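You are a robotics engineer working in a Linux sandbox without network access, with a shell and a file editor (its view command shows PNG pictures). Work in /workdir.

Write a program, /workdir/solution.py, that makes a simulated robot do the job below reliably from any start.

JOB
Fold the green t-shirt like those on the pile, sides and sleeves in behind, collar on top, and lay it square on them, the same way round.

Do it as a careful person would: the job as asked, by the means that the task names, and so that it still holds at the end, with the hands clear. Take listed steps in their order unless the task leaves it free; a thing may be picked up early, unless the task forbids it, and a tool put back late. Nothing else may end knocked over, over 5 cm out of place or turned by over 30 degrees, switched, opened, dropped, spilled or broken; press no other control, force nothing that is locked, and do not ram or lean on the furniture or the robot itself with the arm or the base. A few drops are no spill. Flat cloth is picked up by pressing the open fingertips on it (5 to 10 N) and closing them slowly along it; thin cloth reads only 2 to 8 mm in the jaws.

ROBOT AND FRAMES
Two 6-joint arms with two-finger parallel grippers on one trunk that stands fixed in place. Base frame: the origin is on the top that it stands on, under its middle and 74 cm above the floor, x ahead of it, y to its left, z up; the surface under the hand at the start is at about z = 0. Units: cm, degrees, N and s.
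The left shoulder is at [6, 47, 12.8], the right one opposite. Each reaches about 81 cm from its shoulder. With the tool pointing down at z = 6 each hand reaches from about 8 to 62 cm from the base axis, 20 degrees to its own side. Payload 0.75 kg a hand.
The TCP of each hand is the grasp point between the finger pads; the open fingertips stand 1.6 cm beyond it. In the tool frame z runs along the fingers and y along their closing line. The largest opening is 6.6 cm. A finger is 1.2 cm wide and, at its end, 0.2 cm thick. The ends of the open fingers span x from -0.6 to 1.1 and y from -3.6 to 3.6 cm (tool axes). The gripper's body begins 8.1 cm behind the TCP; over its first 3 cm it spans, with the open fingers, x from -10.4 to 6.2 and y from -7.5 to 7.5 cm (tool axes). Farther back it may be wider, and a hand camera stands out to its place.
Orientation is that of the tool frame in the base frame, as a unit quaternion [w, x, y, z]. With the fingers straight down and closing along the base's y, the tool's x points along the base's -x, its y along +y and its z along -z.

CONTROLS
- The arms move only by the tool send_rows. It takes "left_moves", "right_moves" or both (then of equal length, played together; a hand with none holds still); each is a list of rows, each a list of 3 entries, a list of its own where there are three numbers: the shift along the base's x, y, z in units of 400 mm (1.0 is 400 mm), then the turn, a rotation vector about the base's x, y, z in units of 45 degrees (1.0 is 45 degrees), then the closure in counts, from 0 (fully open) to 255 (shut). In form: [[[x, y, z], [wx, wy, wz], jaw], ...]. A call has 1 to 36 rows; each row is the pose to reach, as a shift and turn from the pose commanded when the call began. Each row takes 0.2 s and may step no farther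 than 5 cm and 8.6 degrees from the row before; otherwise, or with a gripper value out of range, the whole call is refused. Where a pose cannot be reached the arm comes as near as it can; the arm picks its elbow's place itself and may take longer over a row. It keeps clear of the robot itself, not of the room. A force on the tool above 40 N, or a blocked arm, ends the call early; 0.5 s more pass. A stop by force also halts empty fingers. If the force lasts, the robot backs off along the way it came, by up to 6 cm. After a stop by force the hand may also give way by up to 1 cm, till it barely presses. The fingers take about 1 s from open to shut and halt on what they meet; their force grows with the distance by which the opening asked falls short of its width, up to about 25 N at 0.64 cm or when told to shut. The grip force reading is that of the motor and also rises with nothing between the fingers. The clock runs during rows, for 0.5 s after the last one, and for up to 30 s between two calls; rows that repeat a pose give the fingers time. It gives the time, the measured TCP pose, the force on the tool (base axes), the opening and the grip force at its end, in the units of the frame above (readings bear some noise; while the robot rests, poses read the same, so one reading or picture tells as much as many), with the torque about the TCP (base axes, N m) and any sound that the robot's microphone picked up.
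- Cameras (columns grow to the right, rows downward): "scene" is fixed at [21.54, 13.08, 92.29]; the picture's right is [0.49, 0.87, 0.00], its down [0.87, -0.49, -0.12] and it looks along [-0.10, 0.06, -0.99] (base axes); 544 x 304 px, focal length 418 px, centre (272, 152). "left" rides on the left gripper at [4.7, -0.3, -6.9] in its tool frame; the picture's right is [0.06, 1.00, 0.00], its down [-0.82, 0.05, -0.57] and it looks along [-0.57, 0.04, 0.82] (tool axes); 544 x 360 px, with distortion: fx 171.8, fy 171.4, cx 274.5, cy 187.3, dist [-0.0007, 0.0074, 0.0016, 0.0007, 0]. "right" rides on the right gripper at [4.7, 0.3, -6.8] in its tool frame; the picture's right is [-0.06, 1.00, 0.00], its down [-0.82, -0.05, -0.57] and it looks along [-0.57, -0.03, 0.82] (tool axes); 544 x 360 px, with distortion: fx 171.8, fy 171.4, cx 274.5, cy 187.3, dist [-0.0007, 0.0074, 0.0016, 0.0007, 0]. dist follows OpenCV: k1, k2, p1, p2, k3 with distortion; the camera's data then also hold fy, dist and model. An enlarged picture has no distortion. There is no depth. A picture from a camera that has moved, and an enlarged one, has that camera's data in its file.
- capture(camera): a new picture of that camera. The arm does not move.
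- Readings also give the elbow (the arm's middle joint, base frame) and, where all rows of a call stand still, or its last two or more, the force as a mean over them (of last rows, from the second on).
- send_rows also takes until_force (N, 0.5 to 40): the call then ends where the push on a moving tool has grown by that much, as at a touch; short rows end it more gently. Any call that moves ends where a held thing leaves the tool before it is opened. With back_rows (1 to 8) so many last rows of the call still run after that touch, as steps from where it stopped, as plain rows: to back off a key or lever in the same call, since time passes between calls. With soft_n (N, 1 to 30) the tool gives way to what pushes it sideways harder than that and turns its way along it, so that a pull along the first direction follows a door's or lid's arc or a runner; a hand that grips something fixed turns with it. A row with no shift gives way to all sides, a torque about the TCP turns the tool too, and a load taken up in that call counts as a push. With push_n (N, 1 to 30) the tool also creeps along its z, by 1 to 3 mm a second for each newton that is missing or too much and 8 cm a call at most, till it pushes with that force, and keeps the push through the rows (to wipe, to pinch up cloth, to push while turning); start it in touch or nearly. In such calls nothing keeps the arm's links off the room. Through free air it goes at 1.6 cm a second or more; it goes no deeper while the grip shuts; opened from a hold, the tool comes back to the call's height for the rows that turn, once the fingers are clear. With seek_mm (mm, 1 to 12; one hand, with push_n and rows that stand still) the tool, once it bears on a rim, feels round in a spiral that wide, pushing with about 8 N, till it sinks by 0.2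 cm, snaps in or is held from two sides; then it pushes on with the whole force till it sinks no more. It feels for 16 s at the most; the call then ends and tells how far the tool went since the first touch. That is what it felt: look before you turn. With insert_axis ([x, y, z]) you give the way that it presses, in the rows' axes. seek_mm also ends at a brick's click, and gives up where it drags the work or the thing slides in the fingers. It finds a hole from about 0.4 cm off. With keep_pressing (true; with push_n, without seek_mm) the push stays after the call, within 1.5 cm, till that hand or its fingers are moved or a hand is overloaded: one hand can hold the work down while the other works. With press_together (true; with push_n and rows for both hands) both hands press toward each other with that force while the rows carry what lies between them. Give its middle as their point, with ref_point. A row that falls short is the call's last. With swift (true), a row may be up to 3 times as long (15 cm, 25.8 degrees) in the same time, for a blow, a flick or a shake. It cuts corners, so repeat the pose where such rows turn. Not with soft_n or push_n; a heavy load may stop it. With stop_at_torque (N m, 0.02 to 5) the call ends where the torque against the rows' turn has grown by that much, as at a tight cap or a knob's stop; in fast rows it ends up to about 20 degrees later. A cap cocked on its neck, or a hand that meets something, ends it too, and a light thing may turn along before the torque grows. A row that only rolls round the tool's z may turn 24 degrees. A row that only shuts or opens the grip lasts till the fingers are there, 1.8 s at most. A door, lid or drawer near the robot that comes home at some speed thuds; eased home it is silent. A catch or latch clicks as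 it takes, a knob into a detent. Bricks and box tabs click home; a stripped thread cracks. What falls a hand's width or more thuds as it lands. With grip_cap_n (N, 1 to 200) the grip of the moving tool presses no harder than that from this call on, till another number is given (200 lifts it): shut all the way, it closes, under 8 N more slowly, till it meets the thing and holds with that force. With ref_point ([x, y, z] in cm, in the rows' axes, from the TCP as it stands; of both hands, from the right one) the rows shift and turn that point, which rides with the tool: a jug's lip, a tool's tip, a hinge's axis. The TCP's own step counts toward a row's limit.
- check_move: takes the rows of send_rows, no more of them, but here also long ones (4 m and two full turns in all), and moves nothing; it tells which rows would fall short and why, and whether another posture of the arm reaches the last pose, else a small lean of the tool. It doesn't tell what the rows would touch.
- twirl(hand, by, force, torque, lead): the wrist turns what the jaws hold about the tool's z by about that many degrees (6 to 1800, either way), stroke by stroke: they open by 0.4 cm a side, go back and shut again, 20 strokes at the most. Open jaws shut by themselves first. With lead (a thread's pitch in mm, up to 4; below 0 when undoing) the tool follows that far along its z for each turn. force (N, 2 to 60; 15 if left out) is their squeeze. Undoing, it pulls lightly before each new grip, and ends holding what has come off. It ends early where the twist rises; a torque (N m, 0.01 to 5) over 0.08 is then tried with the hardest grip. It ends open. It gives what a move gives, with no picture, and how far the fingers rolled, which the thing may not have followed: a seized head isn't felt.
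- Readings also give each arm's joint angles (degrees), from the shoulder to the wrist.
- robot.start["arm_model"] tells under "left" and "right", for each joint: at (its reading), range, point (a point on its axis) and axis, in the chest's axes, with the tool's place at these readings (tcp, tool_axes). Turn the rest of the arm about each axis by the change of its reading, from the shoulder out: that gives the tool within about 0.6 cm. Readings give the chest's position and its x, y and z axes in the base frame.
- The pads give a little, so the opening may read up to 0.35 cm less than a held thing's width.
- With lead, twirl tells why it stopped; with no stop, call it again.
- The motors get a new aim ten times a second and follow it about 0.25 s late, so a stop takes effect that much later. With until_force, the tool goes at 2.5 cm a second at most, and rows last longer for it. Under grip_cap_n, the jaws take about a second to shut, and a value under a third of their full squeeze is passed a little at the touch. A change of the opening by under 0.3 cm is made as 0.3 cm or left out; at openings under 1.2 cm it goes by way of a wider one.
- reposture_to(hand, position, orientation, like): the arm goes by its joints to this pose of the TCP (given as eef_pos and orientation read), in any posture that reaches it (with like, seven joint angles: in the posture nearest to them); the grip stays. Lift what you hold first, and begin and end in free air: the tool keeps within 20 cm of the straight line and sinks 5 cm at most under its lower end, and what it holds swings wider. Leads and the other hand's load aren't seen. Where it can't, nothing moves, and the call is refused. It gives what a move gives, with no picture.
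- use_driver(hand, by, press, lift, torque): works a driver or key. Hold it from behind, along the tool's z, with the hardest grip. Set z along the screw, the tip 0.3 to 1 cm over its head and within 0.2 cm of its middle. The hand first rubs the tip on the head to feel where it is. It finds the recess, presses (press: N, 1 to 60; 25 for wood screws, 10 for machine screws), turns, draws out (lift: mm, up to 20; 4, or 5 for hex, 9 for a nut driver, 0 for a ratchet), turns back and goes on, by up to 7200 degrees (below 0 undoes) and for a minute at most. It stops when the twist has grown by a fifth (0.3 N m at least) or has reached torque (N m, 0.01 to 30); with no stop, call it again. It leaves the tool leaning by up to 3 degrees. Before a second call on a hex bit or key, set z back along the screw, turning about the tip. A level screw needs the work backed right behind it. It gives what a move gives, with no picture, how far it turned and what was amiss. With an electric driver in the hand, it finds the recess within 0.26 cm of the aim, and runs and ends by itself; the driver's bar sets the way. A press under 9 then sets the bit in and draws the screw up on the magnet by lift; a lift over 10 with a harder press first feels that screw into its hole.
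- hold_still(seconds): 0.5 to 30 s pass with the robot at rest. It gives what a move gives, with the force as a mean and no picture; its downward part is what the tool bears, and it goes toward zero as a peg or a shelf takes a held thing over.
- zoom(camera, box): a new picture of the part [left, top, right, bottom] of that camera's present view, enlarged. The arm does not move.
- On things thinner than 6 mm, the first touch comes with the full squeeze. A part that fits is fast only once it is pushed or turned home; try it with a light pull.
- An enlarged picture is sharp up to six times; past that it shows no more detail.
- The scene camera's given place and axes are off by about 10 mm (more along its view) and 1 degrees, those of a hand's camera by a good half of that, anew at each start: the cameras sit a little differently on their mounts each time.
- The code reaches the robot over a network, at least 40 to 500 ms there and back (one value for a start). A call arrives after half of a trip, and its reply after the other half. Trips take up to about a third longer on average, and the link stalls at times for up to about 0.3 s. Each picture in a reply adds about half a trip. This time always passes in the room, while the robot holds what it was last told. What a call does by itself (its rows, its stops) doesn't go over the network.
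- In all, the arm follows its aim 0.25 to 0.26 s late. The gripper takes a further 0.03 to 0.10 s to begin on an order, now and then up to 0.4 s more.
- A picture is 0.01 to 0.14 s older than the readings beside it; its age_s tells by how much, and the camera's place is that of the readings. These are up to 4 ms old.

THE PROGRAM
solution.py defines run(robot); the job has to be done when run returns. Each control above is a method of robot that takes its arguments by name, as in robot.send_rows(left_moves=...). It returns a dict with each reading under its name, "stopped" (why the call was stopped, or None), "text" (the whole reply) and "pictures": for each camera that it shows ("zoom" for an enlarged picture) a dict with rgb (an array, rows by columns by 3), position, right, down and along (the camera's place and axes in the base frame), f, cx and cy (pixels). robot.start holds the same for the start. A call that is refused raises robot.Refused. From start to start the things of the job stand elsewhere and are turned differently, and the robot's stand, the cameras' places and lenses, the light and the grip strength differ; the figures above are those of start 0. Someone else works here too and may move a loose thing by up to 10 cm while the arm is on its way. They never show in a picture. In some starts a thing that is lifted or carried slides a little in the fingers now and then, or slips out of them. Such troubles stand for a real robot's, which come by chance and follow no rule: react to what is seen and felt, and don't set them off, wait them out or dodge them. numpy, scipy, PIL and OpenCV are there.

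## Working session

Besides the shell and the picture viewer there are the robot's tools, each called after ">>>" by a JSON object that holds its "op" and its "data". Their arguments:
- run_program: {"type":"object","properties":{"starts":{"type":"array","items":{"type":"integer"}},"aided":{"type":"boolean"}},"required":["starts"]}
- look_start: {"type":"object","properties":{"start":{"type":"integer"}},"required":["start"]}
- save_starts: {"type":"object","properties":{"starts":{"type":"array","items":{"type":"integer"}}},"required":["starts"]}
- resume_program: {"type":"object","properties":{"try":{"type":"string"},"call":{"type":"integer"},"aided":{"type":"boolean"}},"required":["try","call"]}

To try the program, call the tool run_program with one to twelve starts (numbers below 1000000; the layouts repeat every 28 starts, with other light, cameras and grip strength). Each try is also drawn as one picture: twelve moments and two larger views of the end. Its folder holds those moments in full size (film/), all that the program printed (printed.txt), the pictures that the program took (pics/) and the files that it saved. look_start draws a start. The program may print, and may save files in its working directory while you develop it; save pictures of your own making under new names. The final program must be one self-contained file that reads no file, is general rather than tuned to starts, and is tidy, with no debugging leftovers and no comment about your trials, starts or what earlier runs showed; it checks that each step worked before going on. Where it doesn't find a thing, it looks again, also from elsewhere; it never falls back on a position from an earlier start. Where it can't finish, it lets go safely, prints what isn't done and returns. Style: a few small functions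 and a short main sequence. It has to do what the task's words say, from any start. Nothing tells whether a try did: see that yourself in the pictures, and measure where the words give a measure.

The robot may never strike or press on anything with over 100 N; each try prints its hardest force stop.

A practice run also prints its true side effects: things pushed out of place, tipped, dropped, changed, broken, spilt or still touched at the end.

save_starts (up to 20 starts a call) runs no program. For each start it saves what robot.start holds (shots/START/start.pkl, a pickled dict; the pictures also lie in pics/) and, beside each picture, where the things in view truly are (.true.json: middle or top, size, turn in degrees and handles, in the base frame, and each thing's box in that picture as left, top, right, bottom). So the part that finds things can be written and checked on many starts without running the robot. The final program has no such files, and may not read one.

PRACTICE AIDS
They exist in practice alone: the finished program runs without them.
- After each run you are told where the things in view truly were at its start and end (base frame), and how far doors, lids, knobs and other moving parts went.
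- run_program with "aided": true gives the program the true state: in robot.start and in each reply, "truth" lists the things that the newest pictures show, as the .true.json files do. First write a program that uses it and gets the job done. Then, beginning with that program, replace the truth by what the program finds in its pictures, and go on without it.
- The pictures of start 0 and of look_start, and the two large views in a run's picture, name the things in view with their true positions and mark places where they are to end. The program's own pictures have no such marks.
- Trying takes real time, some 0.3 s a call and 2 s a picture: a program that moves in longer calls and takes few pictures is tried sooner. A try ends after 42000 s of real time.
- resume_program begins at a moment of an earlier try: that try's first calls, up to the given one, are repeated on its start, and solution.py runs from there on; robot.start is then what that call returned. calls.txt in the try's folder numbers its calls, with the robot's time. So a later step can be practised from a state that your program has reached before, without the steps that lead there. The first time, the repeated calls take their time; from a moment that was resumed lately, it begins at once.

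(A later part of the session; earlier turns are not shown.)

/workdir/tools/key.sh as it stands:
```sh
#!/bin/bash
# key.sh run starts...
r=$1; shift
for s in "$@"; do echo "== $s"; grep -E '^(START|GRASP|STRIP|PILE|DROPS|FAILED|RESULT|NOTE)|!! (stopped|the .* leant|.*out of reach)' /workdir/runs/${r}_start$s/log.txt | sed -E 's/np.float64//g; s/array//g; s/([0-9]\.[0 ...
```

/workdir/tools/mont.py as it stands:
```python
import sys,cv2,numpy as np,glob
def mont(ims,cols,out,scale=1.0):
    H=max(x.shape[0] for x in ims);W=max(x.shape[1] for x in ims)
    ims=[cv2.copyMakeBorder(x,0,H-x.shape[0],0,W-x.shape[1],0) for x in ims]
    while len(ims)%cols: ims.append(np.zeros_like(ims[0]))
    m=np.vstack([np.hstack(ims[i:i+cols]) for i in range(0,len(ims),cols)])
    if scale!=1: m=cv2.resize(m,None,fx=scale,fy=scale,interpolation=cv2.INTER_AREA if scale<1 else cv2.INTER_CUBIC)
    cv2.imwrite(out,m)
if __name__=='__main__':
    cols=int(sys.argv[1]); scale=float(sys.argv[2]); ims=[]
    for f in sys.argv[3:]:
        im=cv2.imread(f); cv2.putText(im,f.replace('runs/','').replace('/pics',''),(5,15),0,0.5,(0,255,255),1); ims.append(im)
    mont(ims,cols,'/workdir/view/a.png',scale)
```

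```bash
cd /workdir; tools/key.sh 019 42 49 30 63 38 31 34 40 41 50 37 33 | grep -v "^GRASP\|^DROPS\|^PILE\|NOTE span" | cut -c1-170; R=$(for s in 42 49 30 63 38 31 34 40 41 50 37 33; do echo runs/019_start$s; done); K=8 python3 dev/t_end.py view/a.png 6 short,end $R | cut -c1-170
```

```text
== 42
START 42 {'FLIP_FIRST': False}
STRIP Oblong(middle=([26.51, 13.96]), up=([0.99, 0.08]), length=(47.15), width=(18.74), sticks_out=(0.77))
NOTE push [-0. 0. 0.2]
NOTE push [-0. 0. 0.2]
NOTE steer 0.56
== 49
START 49 {'FLIP_FIRST': False, 'RIDE': 9}
STRIP Oblong(middle=([28.40, 12.38]), up=([0.99, 0.11]), length=(47.86), width=(18.26), sticks_out=(1.47))
NOTE push [ 0. 0. -0.]
NOTE push [ 0. 0. -0.]
NOTE steer 0.54
== 30
START 30 {'FLIP_FIRST': False, 'RUN_UP': 48}
STRIP Oblong(middle=([31.11, 13.20]), up=([0.99, 0.13]), length=(49.06), width=(18.56), sticks_out=(1.27))
NOTE push [ 0. -0. 0.]
NOTE push [-0. -0. -0.1]
NOTE steer -0.81
== 63
START 63 {'FLIP_FIRST': False, 'RIDE': 9}
STRIP Oblong(middle=([30.05, 13.50]), up=([0.99, 0.11]), length=(48.01), width=(18.34), sticks_out=(0.70))
NOTE push [0. 0. 0.]
NOTE push [-0. 0. -0.]
NOTE steer -0.69
== 38
START 38 {'FLIP_FIRST': False, 'FOOT': 1.5}
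STRIP Oblong(middle=([31.77 , 18.71]), up=([0.99, 0.12]), length=(48.73), width=(18.47), sticks_out=(0.64))
NOTE push [-0. 0. -0.]
NOTE push [-0. 0. 0.1]
NOTE steer -2.38
== 31
START 31 {'FLIP_FIRST': False, 'FOOT': 1.5, 'RUN_UP': 48, 'RIDE': 9}
STRIP Oblong(middle=([30.02 , 14.08]), up=([0.99, 0.09]), length=(48.10), width=(18.19), sticks_out=(0.13))
NOTE push [-0. -0. 0.1]
NOTE push [-0.6 0.1 -0.7]
NOTE steer -0.86
 !! stopped in row 1 (right hand): the force on the tool passed its limit at 42 N (the readings are from after the stop); the commanded pose is now the measured one
== 34
START 34 {'RIDE': 9}
STRIP Oblong(middle=([27.91, 13.50]), up=([0.99, 0.10]), length=(47.83), width=(18.83), sticks_out=(0.61))
NOTE push [0. 0. 0.]
NOTE push [-0.8 0.2 -3.2]
NOTE steer 0.3
== 40
START 40 {'RIDE': 9}
STRIP Oblong(middle=([29.31, 12.72 ]), up=([0.99, 0.13]), length=(47.50), width=(18.35), sticks_out=(0.43))
NOTE push [ 0. 0. -0.]
NOTE push [-0. -0. -0.]
NOTE steer -3.25
== 41
START 41 {}
STRIP Oblong(middle=([28.68, 14.19]), up=([0.99, 0.10]), length=(48.66), width=(19.05), sticks_out=(0.29))
NOTE push [ 0. -0. -0.]
NOTE push [-0. -0. -0.]
NOTE steer -0.13
== 50
START 50 {}
STRIP Oblong(middle=([27.75, 14.75]), up=([0.99, 0.12]), length=(48.32), width=(18.35), sticks_out=(1.52))
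NOTE push [ 0. -0. 0.]
NOTE push [-0. -0. -0.]
NOTE steer -3.3
== 37
START 37 {'FOOT': 1.5}
STRIP Oblong(middle=([31.49, 12.77]), up=([0.98, 0.15]), length=(47.19), width=(18.73), sticks_out=(0.38))
NOTE push [ 0. -0. 0.1]
NOTE push [-0. -0. -0.]
NOTE steer -0.97
== 33
START 33 {'FOOT': 3.5, 'RIDE': 9}
STRIP Oblong(middle=([28.63, 11.40]), up=([0.99, 0.13]), length=(47.34), width=(18.61), sticks_out=(0.98))
NOTE push [-0. 0. 0.]
NOTE push [-0.5 0.1 -1.2]
NOTE steer 0.39
 !! left hand out of reach, approached as far as the arm can: row 1 (row 1: the arm can't take that pose from this posture; short by 0.0 cm and 4.0 degrees)
019/42 short corners [[-6.8, 9.4], [-9.4, -7.5], [13.7, -11.3], [11.8, 11.9]] neck [13.2  0.6] top 8.8 pile moved [0. 0.] 0.0
019/42 end corners [[-9.6, 8.8], [-10.1, -8.0], [13.1, -11.3], [11.2, 12.0]] neck [12.9  0.5] top 7.8 pile moved [-2.2  1.1] -1.0
019/49 short corners [[-7.8, 9.2], [-8.7, -7.1], [11.8, -12.7], [12.5, 11.3]] neck [13.   0.5] top 9.5 pile moved [0. 0.] 0.0
019/49 end corners [[-9.4, 9.1], [-9.5, -7.8], [12.2, -12.1], [12.2, 11.4]] neck [13.   0.6] top 8.0 pile moved [-3.3  0.1] -4.0
019/30 short corners [[13.4, 9.3], [-7.1, 8.2], [-7.6, -8.9], [13.4, -12.8]] neck [13.3 -0.8] top 9.7 pile moved [-0.1  0. ] 0.0
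019/30 end corners [[12.4, 9.9], [-9.5, 7.9], [-9.6, -8.7], [13.4, -12.3]] neck [12.9 -0.4] top 7.6 pile moved [-3.  -0.9] -3.0
019/63 short corners [[-8.0, 9.1], [-8.2, -8.9], [11.2, -14.5], [13.5, 9.5]] neck [13.7 -0.7] top 8.6 pile moved [0. 0.] 0.0
019/63 end corners [[-10.7, 9.3], [-10.5, -8.4], [10.8, -13.9], [12.0, 10.1]] neck [12.7 -0. ] top 7.7 pile moved [-2.1  0.7] -2.0
019/38 short corners [[-6.5, 9.0], [-8.9, -8.2], [10.9, -12.7], [15.4, 6.5]] neck [13.8 -2.4] top 8.3 pile moved [0. 0.] 0.0
019/38 end corners [[-11.5, 9.1], [-12.0, -8.5], [9.2, -11.2], [11.8, 7.8]] neck [10.8 -1.2] top 7.5 pile moved [0. 0.] 0.0
019/31 short corners [[13.9, 9.1], [-7.6, 8.6], [-7.2, -9.6], [11.8, -13.2]] neck [14.  -0.9] top 8.2 pile moved [-0.7  0.1] -1.0
019/31 end corners [[10.6, 9.5], [-11.4, 8.0], [-10.5, -9.6], [9.3, -13.2]] neck [11.7 -1.4] top 7.6 pile moved [-3.1  0. ] -2.0
019/34 short corners [[-6.6, 9.8], [-7.4, -9.2], [13.6, -12.9], [14.1, 9.9]] neck [14.4  0.3] top 8.0 pile moved [-0.7  0.1] -3.0
019/34 end corners [[-8.9, 9.2], [-8.8, -9.7], [11.3, -13.8], [13.2, 8.8]] neck [13.2 -0.8] top 8.1 pile moved [-2.6  0.5] -4.0
019/40 short corners [[16.2, 5.1], [-5.8, 9.1], [-7.5, -9.1], [13.5, -13.3]] neck [14.1 -3.3] top 9.9 pile moved [0. 0.] 0.0
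019/40 end corners [[14.3, 5.0], [-9.0, 9.1], [-10.3, -9.0], [12.0, -13.4]] neck [12.9 -2.9] top 7.7 pile moved [-1.7 -0.4] 3.0
019/41 short corners [[13.0, 10.1], [-6.1, 8.8], [-7.2, -9.3], [12.5, -12.1]] neck [13.4 -0.1] top 9.7 pile moved [0. 0.] 0.0
019/41 end corners [[9.6, 9.5], [-10.8, 8.9], [-12.0, -9.8], [8.9, -12.7]] neck [11.  -0.8] top 7.9 pile moved [-0.2  0. ] 0.0
019/50 short corners [[-5.1, 9.3], [-6.8, -8.0], [12.3, -12.1], [16.0, 6.1]] neck [14.2 -3.3] top 10.3 pile moved [0. 0.] 0.0
019/50 end corners [[-10.9, 9.7], [-11.1, -8.4], [9.2, -12.4], [11.4, 7.9]] neck [11.2 -2.2] top 8.4 pile moved [0. 0.] 0.0
019/37 short corners [[-6.5, 9.8], [-7.4, -8.7], [12.1, -14.3], [15.0, 9.4]] neck [13.8 -1. ] top 8.9 pile moved [0. 0.] 0.0
019/37 end corners [[-10.2, 9.8], [-10.8, -9.0], [9.8, -14.2], [12.3, 9.6]] neck [12.3 -0.8] top 7.8 pile moved [-0.8  0.3] 0.0
019/33 short corners [[13.1, 10.2], [-6.4, 7.8], [-6.1, -10.3], [15.4, -10.6]] neck [14.2  0.4] top 9.0 pile moved [-1.7 -0.3] -6.0
019/33 end corners [[12.5, 9.8], [-8.0, 8.3], [-8.7, -10.8], [14.5, -11.3]] neck [13.7 -0.3] top 7.5 pile moved [-3.9 -1.8] -8.0
```

View /workdir/view/a.png

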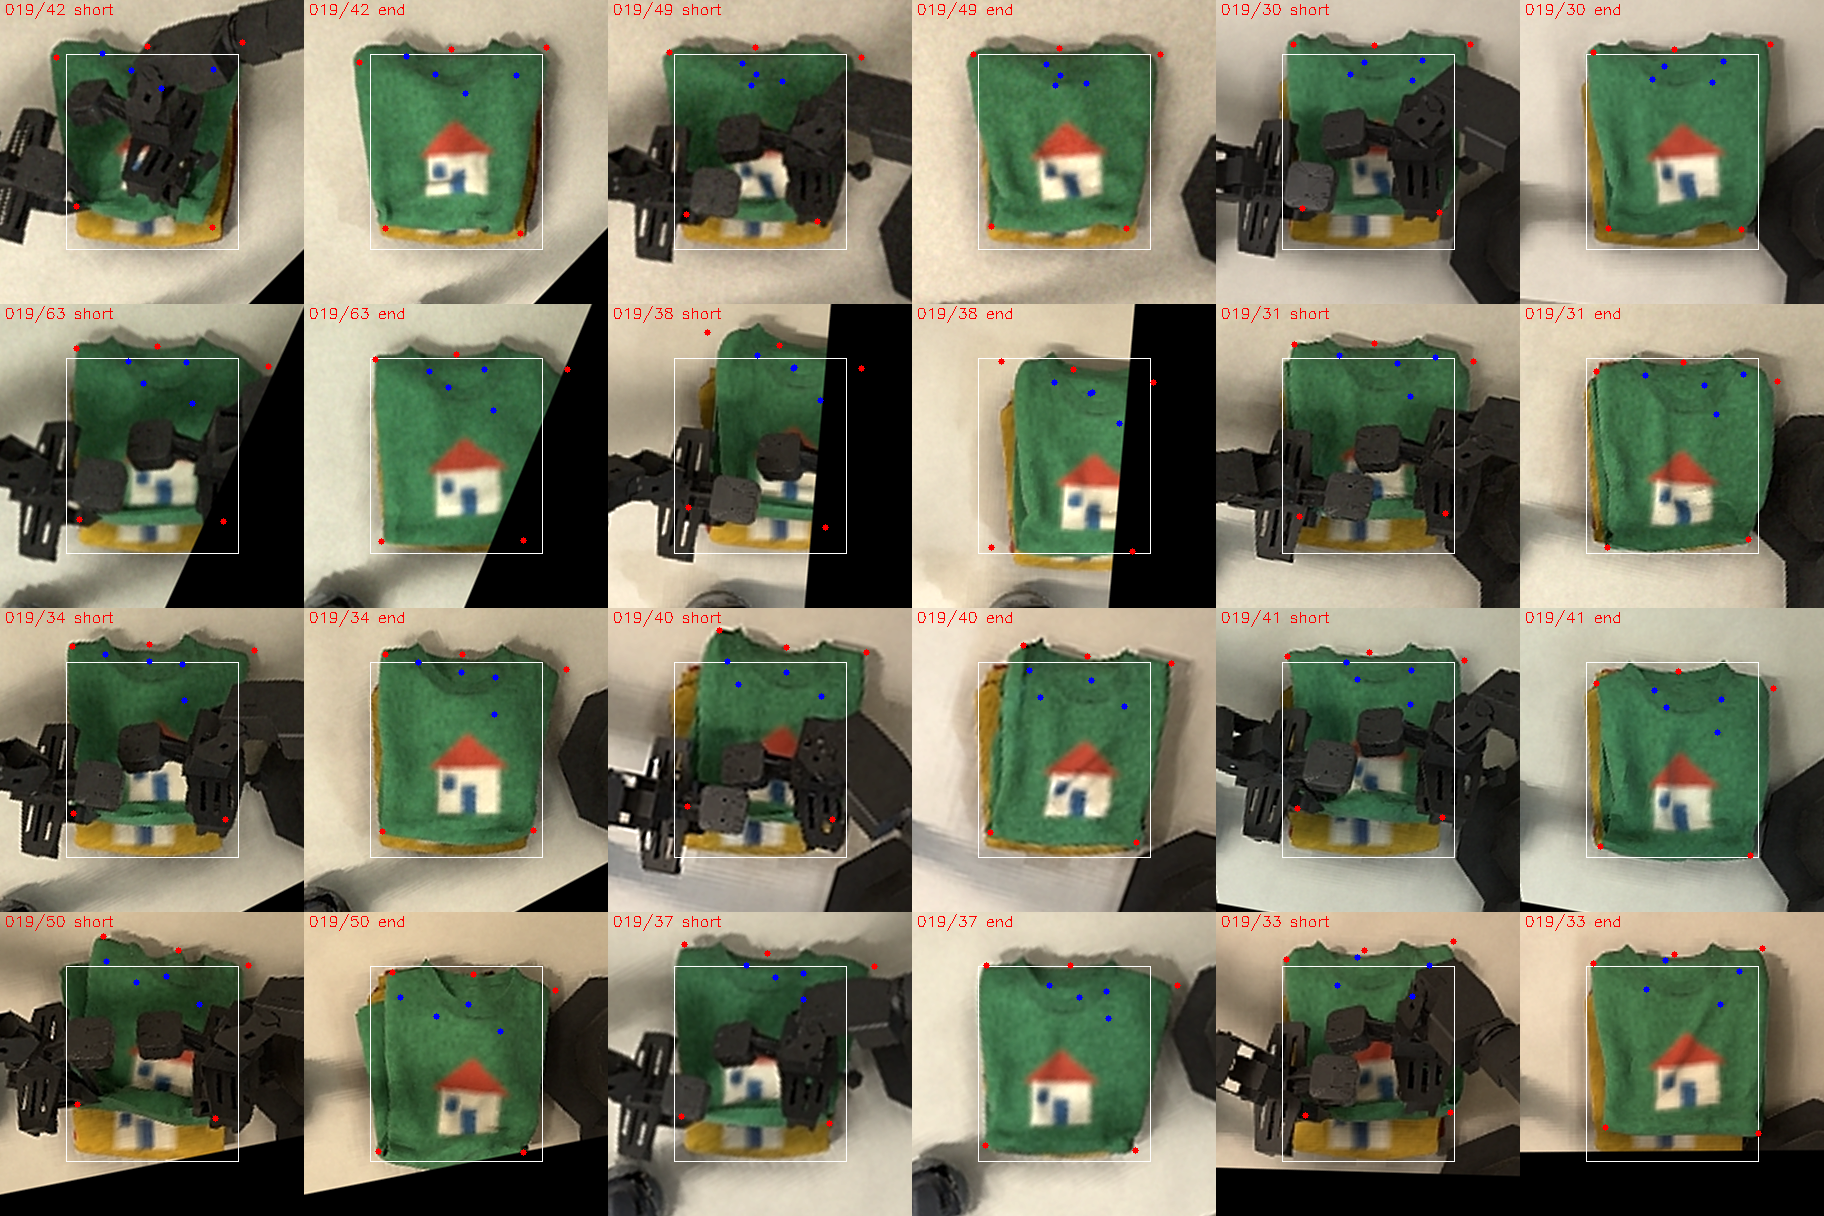

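```bash
cd /workdir; R=$(for s in 42 49 30 63 38 31 34 40 41 50 37 33; do echo runs/019_start$s; done); cat dev/t_flaps.py; ls runs/019_start42/*.pkl | xargs -n1 basename | tr '\n' ' '; python3 dev/t_flaps.py takestrip.survey,lifted,flipped,front,edge,ride,short,end $R | cut -c1-220
```

```text
"""sleeve and hem tips across the hands' axis, relative to the neck, at each stage"""
import sys,pickle,glob,numpy as np,importlib.util
spec=importlib.util.spec_from_file_location('s','/tmp/dev_build.py'); S=importlib.util.module_from_spec(spec); spec.loader.exec_module(S)
def thing(d,n): return ([x for x in d['truth'] or [] if n in x['name']] or [None])[0]
for r in sys.argv[2:]:
    print(r)
    f=[f for f in sorted(glob.glob(r+'/*survey_scene.pkl')) if 'layonpile' in f or 'takestrip' in f][-1]
    for st,f in [('strip',f)]+[(st,f) for st in sys.argv[1].split(',') for f in sorted(glob.glob(f'{r}/*_{st}_scene.pkl'))]:
        d=pickle.load(open(f,'rb')); g=thing(d,'green'); oc=np.array(g['own_corners']); n=np.array(g['neck'])
        if st=='strip': up=S.unit(n[:2]-oc[:2,:2].mean(0)); lf=S.left_of(up); mid=n[:2]
        else:
            L,R=(S.read_pose(d['reading'],h)[:3] for h in S.HANDS); lf=S.unit((L-R)[:2]); up=-S.left_of(lf); mid=(L+R)[:2]/2
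        a=(oc[:,:2]-n[:2])@up; b=(oc[:,:2]-n[:2])@lf
        print(f'  {st:8s} neck {(n[:2]-mid)@lf:5.1f} | slA {a[3]:5.1f} {b[3]:5.1f} z{oc[3,2]:4.1f} | slB {a[2]:5.1f} {b[2]:5.1f} z{oc[2,2]:4.1f} | overlap {b[2]-b[3]:5.1f} | hemA {a[0]:5.1f} {b[0]:5.1f} hemB {a[1]:5.1f} {b[1]:5.1f} gap {b[0]-b[1]:5.1f}')
002_run_left.pkl 003_run_right.pkl 004_foldlengthwise.survey_scene.pkl 006_takesleeve.survey_scene.pkl 009_pinch.lineup_left.pkl 012_pinch.lineup_left.pkl 017_hang_scene.pkl 020_takehem.survey_scene.pkl 023_pinch.lineup_right.pkl 026_pinch.lineup_right.pkl 033_takeshoulder.survey_scene.pkl 036_pinch.lineup_left.pkl 039_pinch.lineup_left.pkl 043_sidehang_scene.pkl 048_foldlengthwise.survey_scene.pkl 049_layonpile_scene.pkl 050_layonpile.survey_scene.pkl 053_hoveroverpile.lineup_left.pkl 054_hoveroverpile.lineup_right.pkl 057_takestrip.survey_scene.pkl 061_pinch.lineup_left.pkl 062_pinch.lineup_right.pkl 066_pinch.lineup_left.pkl 067_pinch.lineup_right.pkl 073_lifted_scene.pkl 078_flipped_scene.pkl 081_front_scene.pkl 084_edge_scene.pkl 086_ride_scene.pkl 088_short_scene.pkl 091_placed_scene.pkl 096_end_scene.pkl runs/019_start42
  strip    neck   0.0 | slA -12.8  -5.9 z 0.1 | slB  -7.7   4.6 z 0.5 | overlap  10.6 | hemA -46.4   2.9 hemB -45.1  -2.9 gap   5.9
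  takestrip.survey neck  12.0 | slA -12.8  -5.9 z 0.1 | slB  -7.7   4.7 z 0.5 | overlap  10.6 | hemA -46.4   3.0 hemB -45.1  -2.8 gap   5.9
  lifted   neck  -0.9 | slA -11.5  -2.9 z 2.6 | slB  -7.1   7.0 z 1.5 | overlap   9.8 | hemA -17.7   3.1 hemB -16.4  -3.7 gap   6.8
  flipped  neck   1.4 | slA -13.1  -2.3 z 1.3 | slB -10.5   2.5 z 0.1 | overlap   4.8 | hemA -16.2   6.4 hemB  -9.6  -4.0 gap  10.4
  front    neck  -1.8 | slA -12.3   0.2 z 0.9 | slB  -8.4   3.8 z 0.1 | overlap   3.7 | hemA -13.4   9.7 hemB  -8.8  -3.4 gap  13.1
  edge     neck  -2.1 | slA  -7.7  -0.1 z 1.8 | slB  -4.4   2.7 z 0.4 | overlap   2.8 | hemA  -8.1   9.6 hemB  -5.8  -5.8 gap  15.4
  ride     neck  -2.4 | slA  -5.3  -0.8 z 4.7 | slB  -2.5   2.4 z 3.2 | overlap   3.1 | hemA  -1.7   6.6 hemB  -3.7  -6.9 gap  13.5
  short    neck  -0.8 | slA  -5.2  -1.8 z 5.0 | slB  -3.0   2.0 z 4.6 | overlap   3.8 | hemA  -0.9   5.6 hemB  -2.8  -8.3 gap  13.8
  end      neck -23.0 | slA  -5.4   1.9 z 4.9 | slB  -1.3   3.6 z 4.5 | overlap   1.7 | hemA   2.6   5.2 hemB  -7.4  -4.6 gap   9.8
runs/019_start49
  strip    neck   0.0 | slA -10.8  -7.3 z 0.1 | slB  -8.6   6.6 z 0.9 | overlap  13.9 | hemA -46.8   2.3 hemB -46.7  -2.3 gap   4.7
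  takestrip.survey neck  12.1 | slA -10.5  -7.7 z 0.1 | slB  -8.8   6.3 z 0.9 | overlap  14.0 | hemA -46.9   0.8 hemB -46.6  -3.8 gap   4.6
  lifted   neck  -3.1 | slA -14.1  -0.6 z 0.1 | slB  -6.0   8.8 z 2.0 | overlap   9.4 | hemA -17.4   5.9 hemB -17.9   1.7 gap   4.2
  flipped  neck   1.0 | slA -12.5  -3.5 z 0.2 | slB  -9.4   0.3 z 0.6 | overlap   3.9 | hemA -13.5   2.6 hemB -13.0   1.2 gap   1.4
  front    neck  -0.2 | slA -11.6  -2.7 z 0.2 | slB  -8.9   0.9 z 0.5 | overlap   3.6 | hemA -12.0   3.5 hemB -11.7   1.9 gap   1.6
  edge     neck  -1.2 | slA -10.1  -1.3 z 0.1 | slB  -6.3   1.4 z 0.6 | overlap   2.7 | hemA  -9.4   4.0 hemB  -9.2   2.5 gap   1.5
  ride     neck  -1.1 | slA  -2.8  -3.7 z 4.2 | slB  -1.7  -0.3 z 4.6 | overlap   3.4 | hemA  -0.5   1.4 hemB  -3.6   0.5 gap   0.9
  short    neck  -0.9 | slA  -4.3  -3.3 z 4.3 | slB  -3.4  -0.1 z 4.8 | overlap   3.3 | hemA  -2.0   1.6 hemB  -4.7   0.6 gap   1.0
  end      neck -28.1 | slA  -5.4  -1.5 z 4.2 | slB  -3.2   1.1 z 4.8 | overlap   2.6 | hemA  -1.3   2.2 hemB  -4.2   2.2 gap   0.0
runs/019_start30
  strip    neck   0.0 | slA -10.1  -7.0 z 0.1 | slB  -8.5   6.4 z 0.7 | overlap  13.4 | hemA -45.7   2.0 hemB -46.2  -2.0 gap   4.0
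  takestrip.survey neck  11.8 | slA  -9.9  -7.2 z 0.1 | slB  -8.7   6.2 z 0.7 | overlap  13.4 | hemA -45.8   0.8 hemB -46.2  -3.2 gap   4.0
  lifted   neck  -2.8 | slA -12.7  -2.5 z 0.5 | slB  -5.6   8.7 z 2.6 | overlap  11.2 | hemA -16.6   4.4 hemB -17.7   1.0 gap   3.4
  flipped  neck  -0.7 | slA -12.1  -5.6 z 0.6 | slB  -8.7   3.2 z 1.6 | overlap   8.8 | hemA -16.1   1.8 hemB -15.7  -1.9 gap   3.7
  front    neck  -2.0 | slA  -7.8  -4.5 z 0.8 | slB  -6.2   3.1 z 0.9 | overlap   7.5 | hemA -11.2   1.5 hemB  -9.3  -2.6 gap   4.2
  edge     neck  -1.8 | slA  -6.6  -4.6 z 1.7 | slB  -5.1   3.0 z 2.1 | overlap   7.7 | hemA  -6.6   1.2 hemB  -4.2  -5.2 gap   6.4
  ride     neck  -2.6 | slA  -4.2  -4.5 z 4.5 | slB  -2.7   3.1 z 4.6 | overlap   7.7 | hemA  -2.3   1.3 hemB  -2.4  -5.6 gap   6.9
  short    neck  -1.8 | slA  -4.4  -4.7 z 4.7 | slB  -3.6   2.9 z 6.1 | overlap   7.7 | hemA  -2.0   1.3 hemB  -1.7  -6.0 gap   7.3
  end      neck -23.9 | slA  -4.1  -4.8 z 4.7 | slB  -3.8   2.7 z 6.0 | overlap   7.5 | hemA  -2.2   1.2 hemB  -1.4  -6.1 gap   7.3
runs/019_start63
  strip    neck   0.0 | slA -11.1  -7.2 z 0.1 | slB  -8.3   5.3 z 0.6 | overlap  12.5 | hemA -46.6   1.7 hemB -46.1  -1.7 gap   3.4
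  takestrip.survey neck  12.5 | slA -10.9  -7.4 z 0.1 | slB  -8.4   5.1 z 0.6 | overlap  12.5 | hemA -46.7   0.9 hemB -46.1  -2.5 gap   3.4
  lifted   neck  -1.5 | slA -10.8  -2.9 z 1.0 | slB  -7.8   6.8 z 1.7 | overlap   9.7 | hemA -18.4   3.7 hemB -17.6  -0.4 gap   4.1
  flipped  neck  -0.9 | slA -12.6  -3.1 z 1.9 | slB -10.7   2.0 z 0.8 | overlap   5.1 | hemA -12.3  10.4 hemB -11.7   5.9 gap   4.5
  front    neck  -1.9 | slA -12.4  -2.5 z 2.2 | slB -10.7   1.5 z 0.5 | overlap   4.0 | hemA -12.1  10.6 hemB -11.6   5.8 gap   4.8
  edge     neck  -1.7 | slA -11.0  -2.8 z 1.9 | slB  -9.0   1.2 z 0.5 | overlap   4.0 | hemA -10.4  10.2 hemB -10.2   5.4 gap   4.8
  ride     neck  -0.5 | slA  -6.2  -4.6 z 4.3 | slB  -1.0  -3.5 z 3.2 | overlap   1.1 | hemA  -1.6   4.3 hemB  -5.7   2.6 gap   1.7
  short    neck  -1.1 | slA  -7.3  -4.1 z 4.3 | slB  -2.0  -3.6 z 5.0 | overlap   0.5 | hemA  -1.8   3.7 hemB  -4.6   1.8 gap   1.9
  end      neck -30.6 | slA  -8.4  -0.0 z 4.3 | slB  -3.5  -1.9 z 4.3 | overlap  -1.9 | hemA   0.0   4.0 hemB  -2.9   3.0 gap   1.0
runs/019_start38
  strip    neck   0.0 | slA -10.6  -8.3 z 0.1 | slB  -8.1   5.2 z 1.4 | overlap  13.5 | hemA -46.3   1.4 hemB -47.0  -1.4 gap   2.8
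  takestrip.survey neck  16.3 | slA -10.1  -8.8 z 0.1 | slB  -8.4   4.8 z 1.4 | overlap  13.6 | hemA -46.3  -1.1 hemB -46.8  -4.0 gap   2.9
  lifted   neck  -0.5 | slA -11.0  -5.9 z 1.0 | slB  -7.6   5.3 z 1.9 | overlap  11.2 | hemA -17.3   2.3 hemB -17.7  -0.6 gap   2.9
  flipped  neck   2.0 | slA -11.1  -6.7 z 1.2 | slB  -8.4  -1.0 z 0.9 | overlap   5.8 | hemA -14.5   2.3 hemB -14.8   0.4 gap   1.9
  front    neck  -0.7 | slA  -7.9  -5.9 z 1.5 | slB  -5.8  -1.6 z 0.1 | overlap   4.3 | hemA  -7.8   2.5 hemB  -7.3  -0.6 gap   3.1
  edge     neck   0.2 | slA  -5.8  -6.3 z 4.0 | slB  -3.9  -2.0 z 1.3 | overlap   4.3 | hemA  -6.2   1.8 hemB  -4.9  -1.4 gap   3.2
  ride     neck  -0.5 | slA  -5.3  -6.1 z 6.5 | slB  -2.7  -2.1 z 3.9 | overlap   4.0 | hemA  -2.9   2.1 hemB  -2.8  -2.3 gap   4.4
  short    neck  -1.9 | slA  -6.8  -5.4 z 6.4 | slB  -2.9  -1.8 z 5.7 | overlap   3.5 | hemA  -1.4   2.6 hemB  -2.7  -2.0 gap   4.6
  end      neck -13.3 | slA  -7.5  -4.7 z 6.3 | slB  -3.3  -1.6 z 5.6 | overlap   3.1 | hemA  -1.2   2.6 hemB  -3.1  -1.9 gap   4.5
runs/019_start31
  strip    neck   0.0 | slA -10.4  -8.7 z 0.1 | slB  -8.2   4.6 z 0.7 | overlap  13.3 | hemA -47.0   1.0 hemB -46.5  -1.0 gap   2.1
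  takestrip.survey neck  13.5 | slA -10.4  -8.8 z 0.1 | slB  -8.3   4.6 z 0.7 | overlap  13.4 | hemA -47.0   0.6 hemB -46.5  -1.5 gap   2.1
  lifted   neck  -1.3 | slA -11.6  -2.5 z 0.1 | slB  -8.0   5.8 z 1.6 | overlap   8.3 | hemA -18.2   5.0 hemB -18.1   2.5 gap   2.5
  flipped  neck   0.4 | slA -12.0  -5.6 z 2.1 | slB -10.9  -1.0 z 0.3 | overlap   4.6 | hemA -15.3   4.6 hemB -14.2   0.5 gap   4.1
  front    neck  -2.0 | slA -10.1  -4.2 z 1.4 | slB  -5.2  -2.6 z 0.1 | overlap   1.6 | hemA -10.6   3.9 hemB  -7.2  -2.4 gap   6.4
  edge     neck  -0.9 | slA  -7.6  -4.5 z 2.4 | slB  -4.3  -3.4 z 0.3 | overlap   1.0 | hemA  -8.3   3.6 hemB  -3.8  -5.6 gap   9.2
  ride     neck  -1.0 | slA  -5.8  -4.4 z 4.7 | slB  -1.7  -2.9 z 4.1 | overlap   1.5 | hemA  -0.6   4.3 hemB  -1.4  -7.5 gap  11.8
  short    neck  -0.7 | slA  -6.5  -4.4 z 4.7 | slB  -2.4  -2.9 z 4.9 | overlap   1.6 | hemA  -1.5   4.4 hemB  -1.6  -7.6 gap  12.0
  end      neck -28.2 | slA  -7.0  -3.3 z 4.7 | slB  -3.2  -2.3 z 4.8 | overlap   1.0 | hemA  -0.9   4.8 hemB  -2.5  -7.3 gap  12.1
runs/019_start34
  strip    neck   0.0 | slA -11.9  -7.6 z 0.1 | slB  -8.2   3.5 z 0.5 | overlap  11.1 | hemA -46.4   2.7 hemB -45.7  -2.7 gap   5.3
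  takestrip.survey neck  13.3 | slA -11.8  -7.8 z 0.1 | slB  -8.3   3.4 z 0.5 | overlap  11.2 | hemA -46.5   1.8 hemB -45.6  -3.5 gap   5.3
  lifted   neck  -0.8 | slA -12.6  -3.5 z 0.4 | slB  -9.1   3.9 z 1.3 | overlap   7.4 | hemA -19.5   0.8 hemB -15.4  -5.7 gap   6.5
  flipped  neck   2.1 | slA -10.0  -6.0 z 1.6 | slB  -4.9   0.0 z 0.1 | overlap   6.0 | hemA -15.0  -1.5 hemB -12.9  -8.2 gap   6.7
  front    neck   9.2 | slA  -6.7  -9.5 z 1.6 | slB  -4.1  -2.0 z 0.1 | overlap   7.5 | hemA -13.3  -1.2 hemB  -9.5  -5.6 gap   4.3
  edge     neck   1.8 | slA  -8.3  -4.6 z 3.1 | slB  -4.2   0.5 z 0.1 | overlap   5.0 | hemA -12.1   5.5 hemB  -7.9  -0.4 gap   5.8
  ride     neck   0.5 | slA  -4.9  -4.3 z 6.7 | slB  -1.9  -0.0 z 2.5 | overlap   4.3 | hemA  -0.9   5.7 hemB  -1.5  -4.1 gap   9.8
  short    neck  -0.2 | slA  -7.2  -4.0 z 6.5 | slB  -2.1   0.1 z 3.9 | overlap   4.1 | hemA  -0.9   5.6 hemB  -2.6  -4.0 gap   9.6
  end      neck -30.2 | slA  -8.5  -0.3 z 6.5 | slB  -1.9   1.1 z 4.2 | overlap   1.4 | hemA   1.6   5.4 hemB  -4.4  -2.3 gap   7.7
runs/019_start40
  strip    neck   0.0 | slA -10.1  -8.1 z 0.1 | slB  -8.1   4.8 z 0.5 | overlap  13.0 | hemA -45.8   2.6 hemB -45.4  -2.6 gap   5.3
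  takestrip.survey neck  13.7 | slA  -9.9  -8.4 z 0.1 | slB  -8.2   4.6 z 0.5 | overlap  13.0 | hemA -45.9   1.6 hemB -45.4  -3.7 gap   5.3
  lifted   neck  -2.4 | slA -13.8  -1.5 z 0.1 | slB  -6.2   8.1 z 1.8 | overlap   9.7 | hemA -18.4   7.7 hemB -18.1   1.1 gap   6.6
  flipped  neck  -1.2 | slA  -9.3  -5.1 z 0.7 | slB  -7.0   5.6 z 1.2 | overlap  10.8 | hemA -13.4   5.2 hemB -13.2  -1.0 gap   6.2
  front    neck   1.9 | slA  -9.3  -7.3 z 0.1 | slB  -8.3   3.7 z 0.5 | overlap  11.0 | hemA -16.3   4.1 hemB -14.3  -3.0 gap   7.2
  edge     neck  -3.8 | slA  -8.1  -3.8 z 1.7 | slB  -5.8   6.4 z 2.0 | overlap  10.2 | hemA -10.2   8.5 hemB  -9.5   1.0 gap   7.5
  ride     neck  -4.2 | slA  -4.7  -4.3 z 5.4 | slB  -2.5   6.0 z 5.9 | overlap  10.3 | hemA  -1.2   7.4 hemB  -1.8   0.0 gap   7.4
  short    neck  -3.5 | slA  -6.2  -4.5 z 5.2 | slB  -4.6   5.9 z 6.5 | overlap  10.4 | hemA  -1.7   7.3 hemB  -3.1  -0.1 gap   7.4
  end      neck -23.2 | slA  -5.0  -6.0 z 5.1 | slB  -6.3   4.4 z 6.6 | overlap  10.4 | hemA  -3.4   6.6 hemB  -2.7  -1.2 gap   7.8
runs/019_start41
  strip    neck   0.0 | slA -12.5  -7.4 z 0.1 | slB  -8.1   4.1 z 0.5 | overlap  11.5 | hemA -46.7   1.9 hemB -46.4  -1.9 gap   3.8
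  takestrip.survey neck  13.1 | slA -12.3  -7.8 z 0.1 | slB  -8.3   3.9 z 0.5 | overlap  11.7 | hemA -46.7   0.5 hemB -46.4  -3.2 gap   3.8
  lifted   neck  -0.4 | slA -10.3  -3.7 z 0.9 | slB  -7.9   4.7 z 1.1 | overlap   8.4 | hemA -18.5   3.6 hemB -18.9  -0.9 gap   4.6
  flipped  neck   1.3 | slA  -9.8  -5.4 z 0.8 | slB  -6.2   1.7 z 1.0 | overlap   7.1 | hemA -14.0   2.6 hemB -13.1  -2.3 gap   5.0
  front    neck   3.8 | slA  -9.0  -7.0 z 0.1 | slB  -6.4   0.6 z 0.9 | overlap   7.6 | hemA -14.4   1.0 hemB -12.8  -2.2 gap   3.2
  edge     neck   1.8 | slA  -5.8  -5.6 z 4.4 | slB  -4.3   1.1 z 2.8 | overlap   6.7 | hemA  -6.5   2.1 hemB  -5.4  -3.7 gap   5.7
  ride     neck   0.6 | slA  -4.7  -5.3 z 6.5 | slB  -2.1   1.3 z 5.4 | overlap   6.6 | hemA  -0.7   2.6 hemB  -1.6  -5.3 gap   7.9
  short    neck   0.0 | slA  -6.4  -5.1 z 6.3 | slB  -3.3   1.4 z 6.4 | overlap   6.5 | hemA  -1.2   2.8 hemB  -2.3  -5.3 gap   8.0
  end      neck -22.3 | slA  -7.2  -5.4 z 6.2 | slB  -4.6   1.2 z 6.3 | overlap   6.6 | hemA  -2.5   2.9 hemB  -3.1  -5.6 gap   8.5
runs/019_start50
  strip    neck   0.0 | slA -11.2  -8.1 z 0.1 | slB  -9.4   7.0 z 0.5 | overlap  15.1 | hemA -45.4   2.9 hemB -45.7  -2.9 gap   5.8
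  takestrip.survey neck  13.9 | slA -10.6  -8.8 z 0.1 | slB  -9.7   6.3 z 0.5 | overlap  15.1 | hemA -46.3   0.1 hemB -46.3  -6.3 gap   6.3
  takestrip.survey neck  13.7 | slA -10.8  -8.7 z 0.1 | slB  -9.7   6.5 z 0.5 | overlap  15.2 | hemA -45.5   0.6 hemB -45.5  -5.3 gap   5.8
  lifted   neck  -4.0 | slA -11.5  -0.7 z 0.1 | slB  -6.5   9.4 z 2.4 | overlap  10.1 | hemA -16.3  10.8 hemB -18.5   4.2 gap   6.7
  flipped  neck  -4.2 | slA -10.1  -3.4 z 1.7 | slB  -6.2   6.0 z 0.9 | overlap   9.4 | hemA -10.5   8.5 hemB -13.2   3.5 gap   5.0
  front    neck  -0.4 | slA -10.2  -5.3 z 0.1 | slB  -7.6   4.4 z 0.5 | overlap   9.7 | hemA -12.2   7.4 hemB -13.5   3.7 gap   3.7
  edge     neck  -2.5 | slA  -6.2  -3.2 z 3.5 | slB  -5.0   5.1 z 2.5 | overlap   8.3 | hemA  -3.9   9.3 hemB  -4.4   2.3 gap   7.0
  ride     neck  -3.5 | slA  -6.5  -2.8 z 5.9 | slB  -4.4   5.0 z 5.3 | overlap   7.8 | hemA  -3.2   8.9 hemB  -3.1   1.6 gap   7.3
  short    neck  -4.2 | slA  -6.7  -2.6 z 5.3 | slB  -4.0   5.2 z 6.3 | overlap   7.8 | hemA  -1.4   9.0 hemB  -3.2   1.5 gap   7.5
  end      neck -27.0 | slA  -7.4  -2.6 z 5.6 | slB  -4.8   5.2 z 5.5 | overlap   7.9 | hemA  -1.9   9.5 hemB  -3.7   1.1 gap   8.4
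runs/019_start37
  strip    neck   0.0 | slA -10.6  -7.5 z 0.1 | slB  -7.9   4.2 z 0.5 | overlap  11.7 | hemA -46.1   2.2 hemB -46.2  -2.2 gap   4.5
  takestrip.survey neck  12.5 | slA -10.0  -8.2 z 0.1 | slB  -8.2   3.7 z 0.5 | overlap  11.9 | hemA -46.2  -1.0 hemB -45.9  -5.5 gap   4.4
  lifted   neck  -1.3 | slA -14.0  -3.0 z 0.2 | slB  -8.8   4.6 z 1.0 | overlap   7.5 | hemA -18.1   3.8 hemB -18.4  -1.6 gap   5.4
  flipped  neck   0.7 | slA  -7.8  -4.9 z 1.0 | slB  -6.5  -0.8 z 0.1 | overlap   4.2 | hemA -11.8   1.1 hemB -11.4  -4.6 gap   5.8
  front    neck   5.5 | slA  -6.8  -7.7 z 0.5 | slB  -5.9  -2.6 z 0.1 | overlap   5.1 | hemA -12.5  -2.3 hemB -11.2  -7.9 gap   5.6
  edge     neck  -0.7 | slA  -7.0  -4.7 z 3.1 | slB  -5.5  -0.7 z 1.0 | overlap   3.9 | hemA  -7.1   2.5 hemB  -7.0  -4.0 gap   6.5
  ride     neck  -1.4 | slA  -5.1  -4.6 z 5.5 | slB  -2.9  -0.8 z 3.8 | overlap   3.8 | hemA  -2.3   2.6 hemB  -2.5  -4.4 gap   7.0
  short    neck  -1.8 | slA  -5.8  -4.5 z 5.1 | slB  -3.0  -0.9 z 5.1 | overlap   3.6 | hemA  -1.4   2.7 hemB  -2.4  -4.4 gap   7.1
  end      neck -27.3 | slA  -8.0  -1.5 z 5.1 | slB  -4.0   0.7 z 5.1 | overlap   2.2 | hemA  -1.3   3.4 hemB  -4.9  -2.7 gap   6.2
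runs/019_start33
  strip    neck   0.0 | slA -10.8  -7.5 z 0.1 | slB  -7.7   5.0 z 0.7 | overlap  12.6 | hemA -46.2   2.8 hemB -45.4  -2.8 gap   5.7
  takestrip.survey neck  14.0 | slA -10.4  -8.1 z 0.1 | slB  -8.0   4.6 z 0.7 | overlap  12.7 | hemA -46.3   0.4 hemB -45.2  -5.2 gap   5.6
  lifted   neck  -0.6 | slA -13.0  -2.1 z 0.4 | slB  -6.0   7.1 z 1.8 | overlap   9.2 | hemA -19.1   3.0 hemB -18.1  -3.5 gap   6.5
  flipped  neck   2.0 | slA  -8.5  -5.3 z 0.7 | slB  -7.0   3.7 z 1.1 | overlap   9.0 | hemA -13.5   0.5 hemB -12.5  -5.7 gap   6.2
  front    neck   2.2 | slA  -8.7  -6.1 z 0.4 | slB  -7.3   3.2 z 1.2 | overlap   9.3 | hemA -13.6   0.2 hemB -13.3  -5.4 gap   5.6
  edge     neck  -0.9 | slA  -7.9  -4.9 z 2.6 | slB  -5.7   4.2 z 1.6 | overlap   9.1 | hemA  -9.3   1.7 hemB  -5.8  -6.2 gap   7.9
  ride     neck  -1.1 | slA  -5.6  -5.2 z 4.8 | slB  -3.0   3.9 z 5.5 | overlap   9.1 | hemA  -0.7   1.1 hemB  -2.2  -7.5 gap   8.6
  short    neck  -0.5 | slA  -6.3  -5.3 z 4.7 | slB  -4.0   3.8 z 5.5 | overlap   9.1 | hemA  -0.8   1.0 hemB  -2.7  -7.9 gap   8.9
  end      neck -20.5 | slA  -4.6  -7.2 z 4.7 | slB  -5.2   2.3 z 5.6 | overlap   9.4 | hemA  -1.0   0.9 hemB   0.0  -8.3 gap   9.3
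```

```bash
cd /workdir; R=$(for s in 42 49 30 63 38 31; do echo runs/019_start$s; done); K=4.2 python3 dev/t_seq.py view/b.png takestrip.survey,lifted,flipped,front,edge,ride $R
```

```text
(no output)
```

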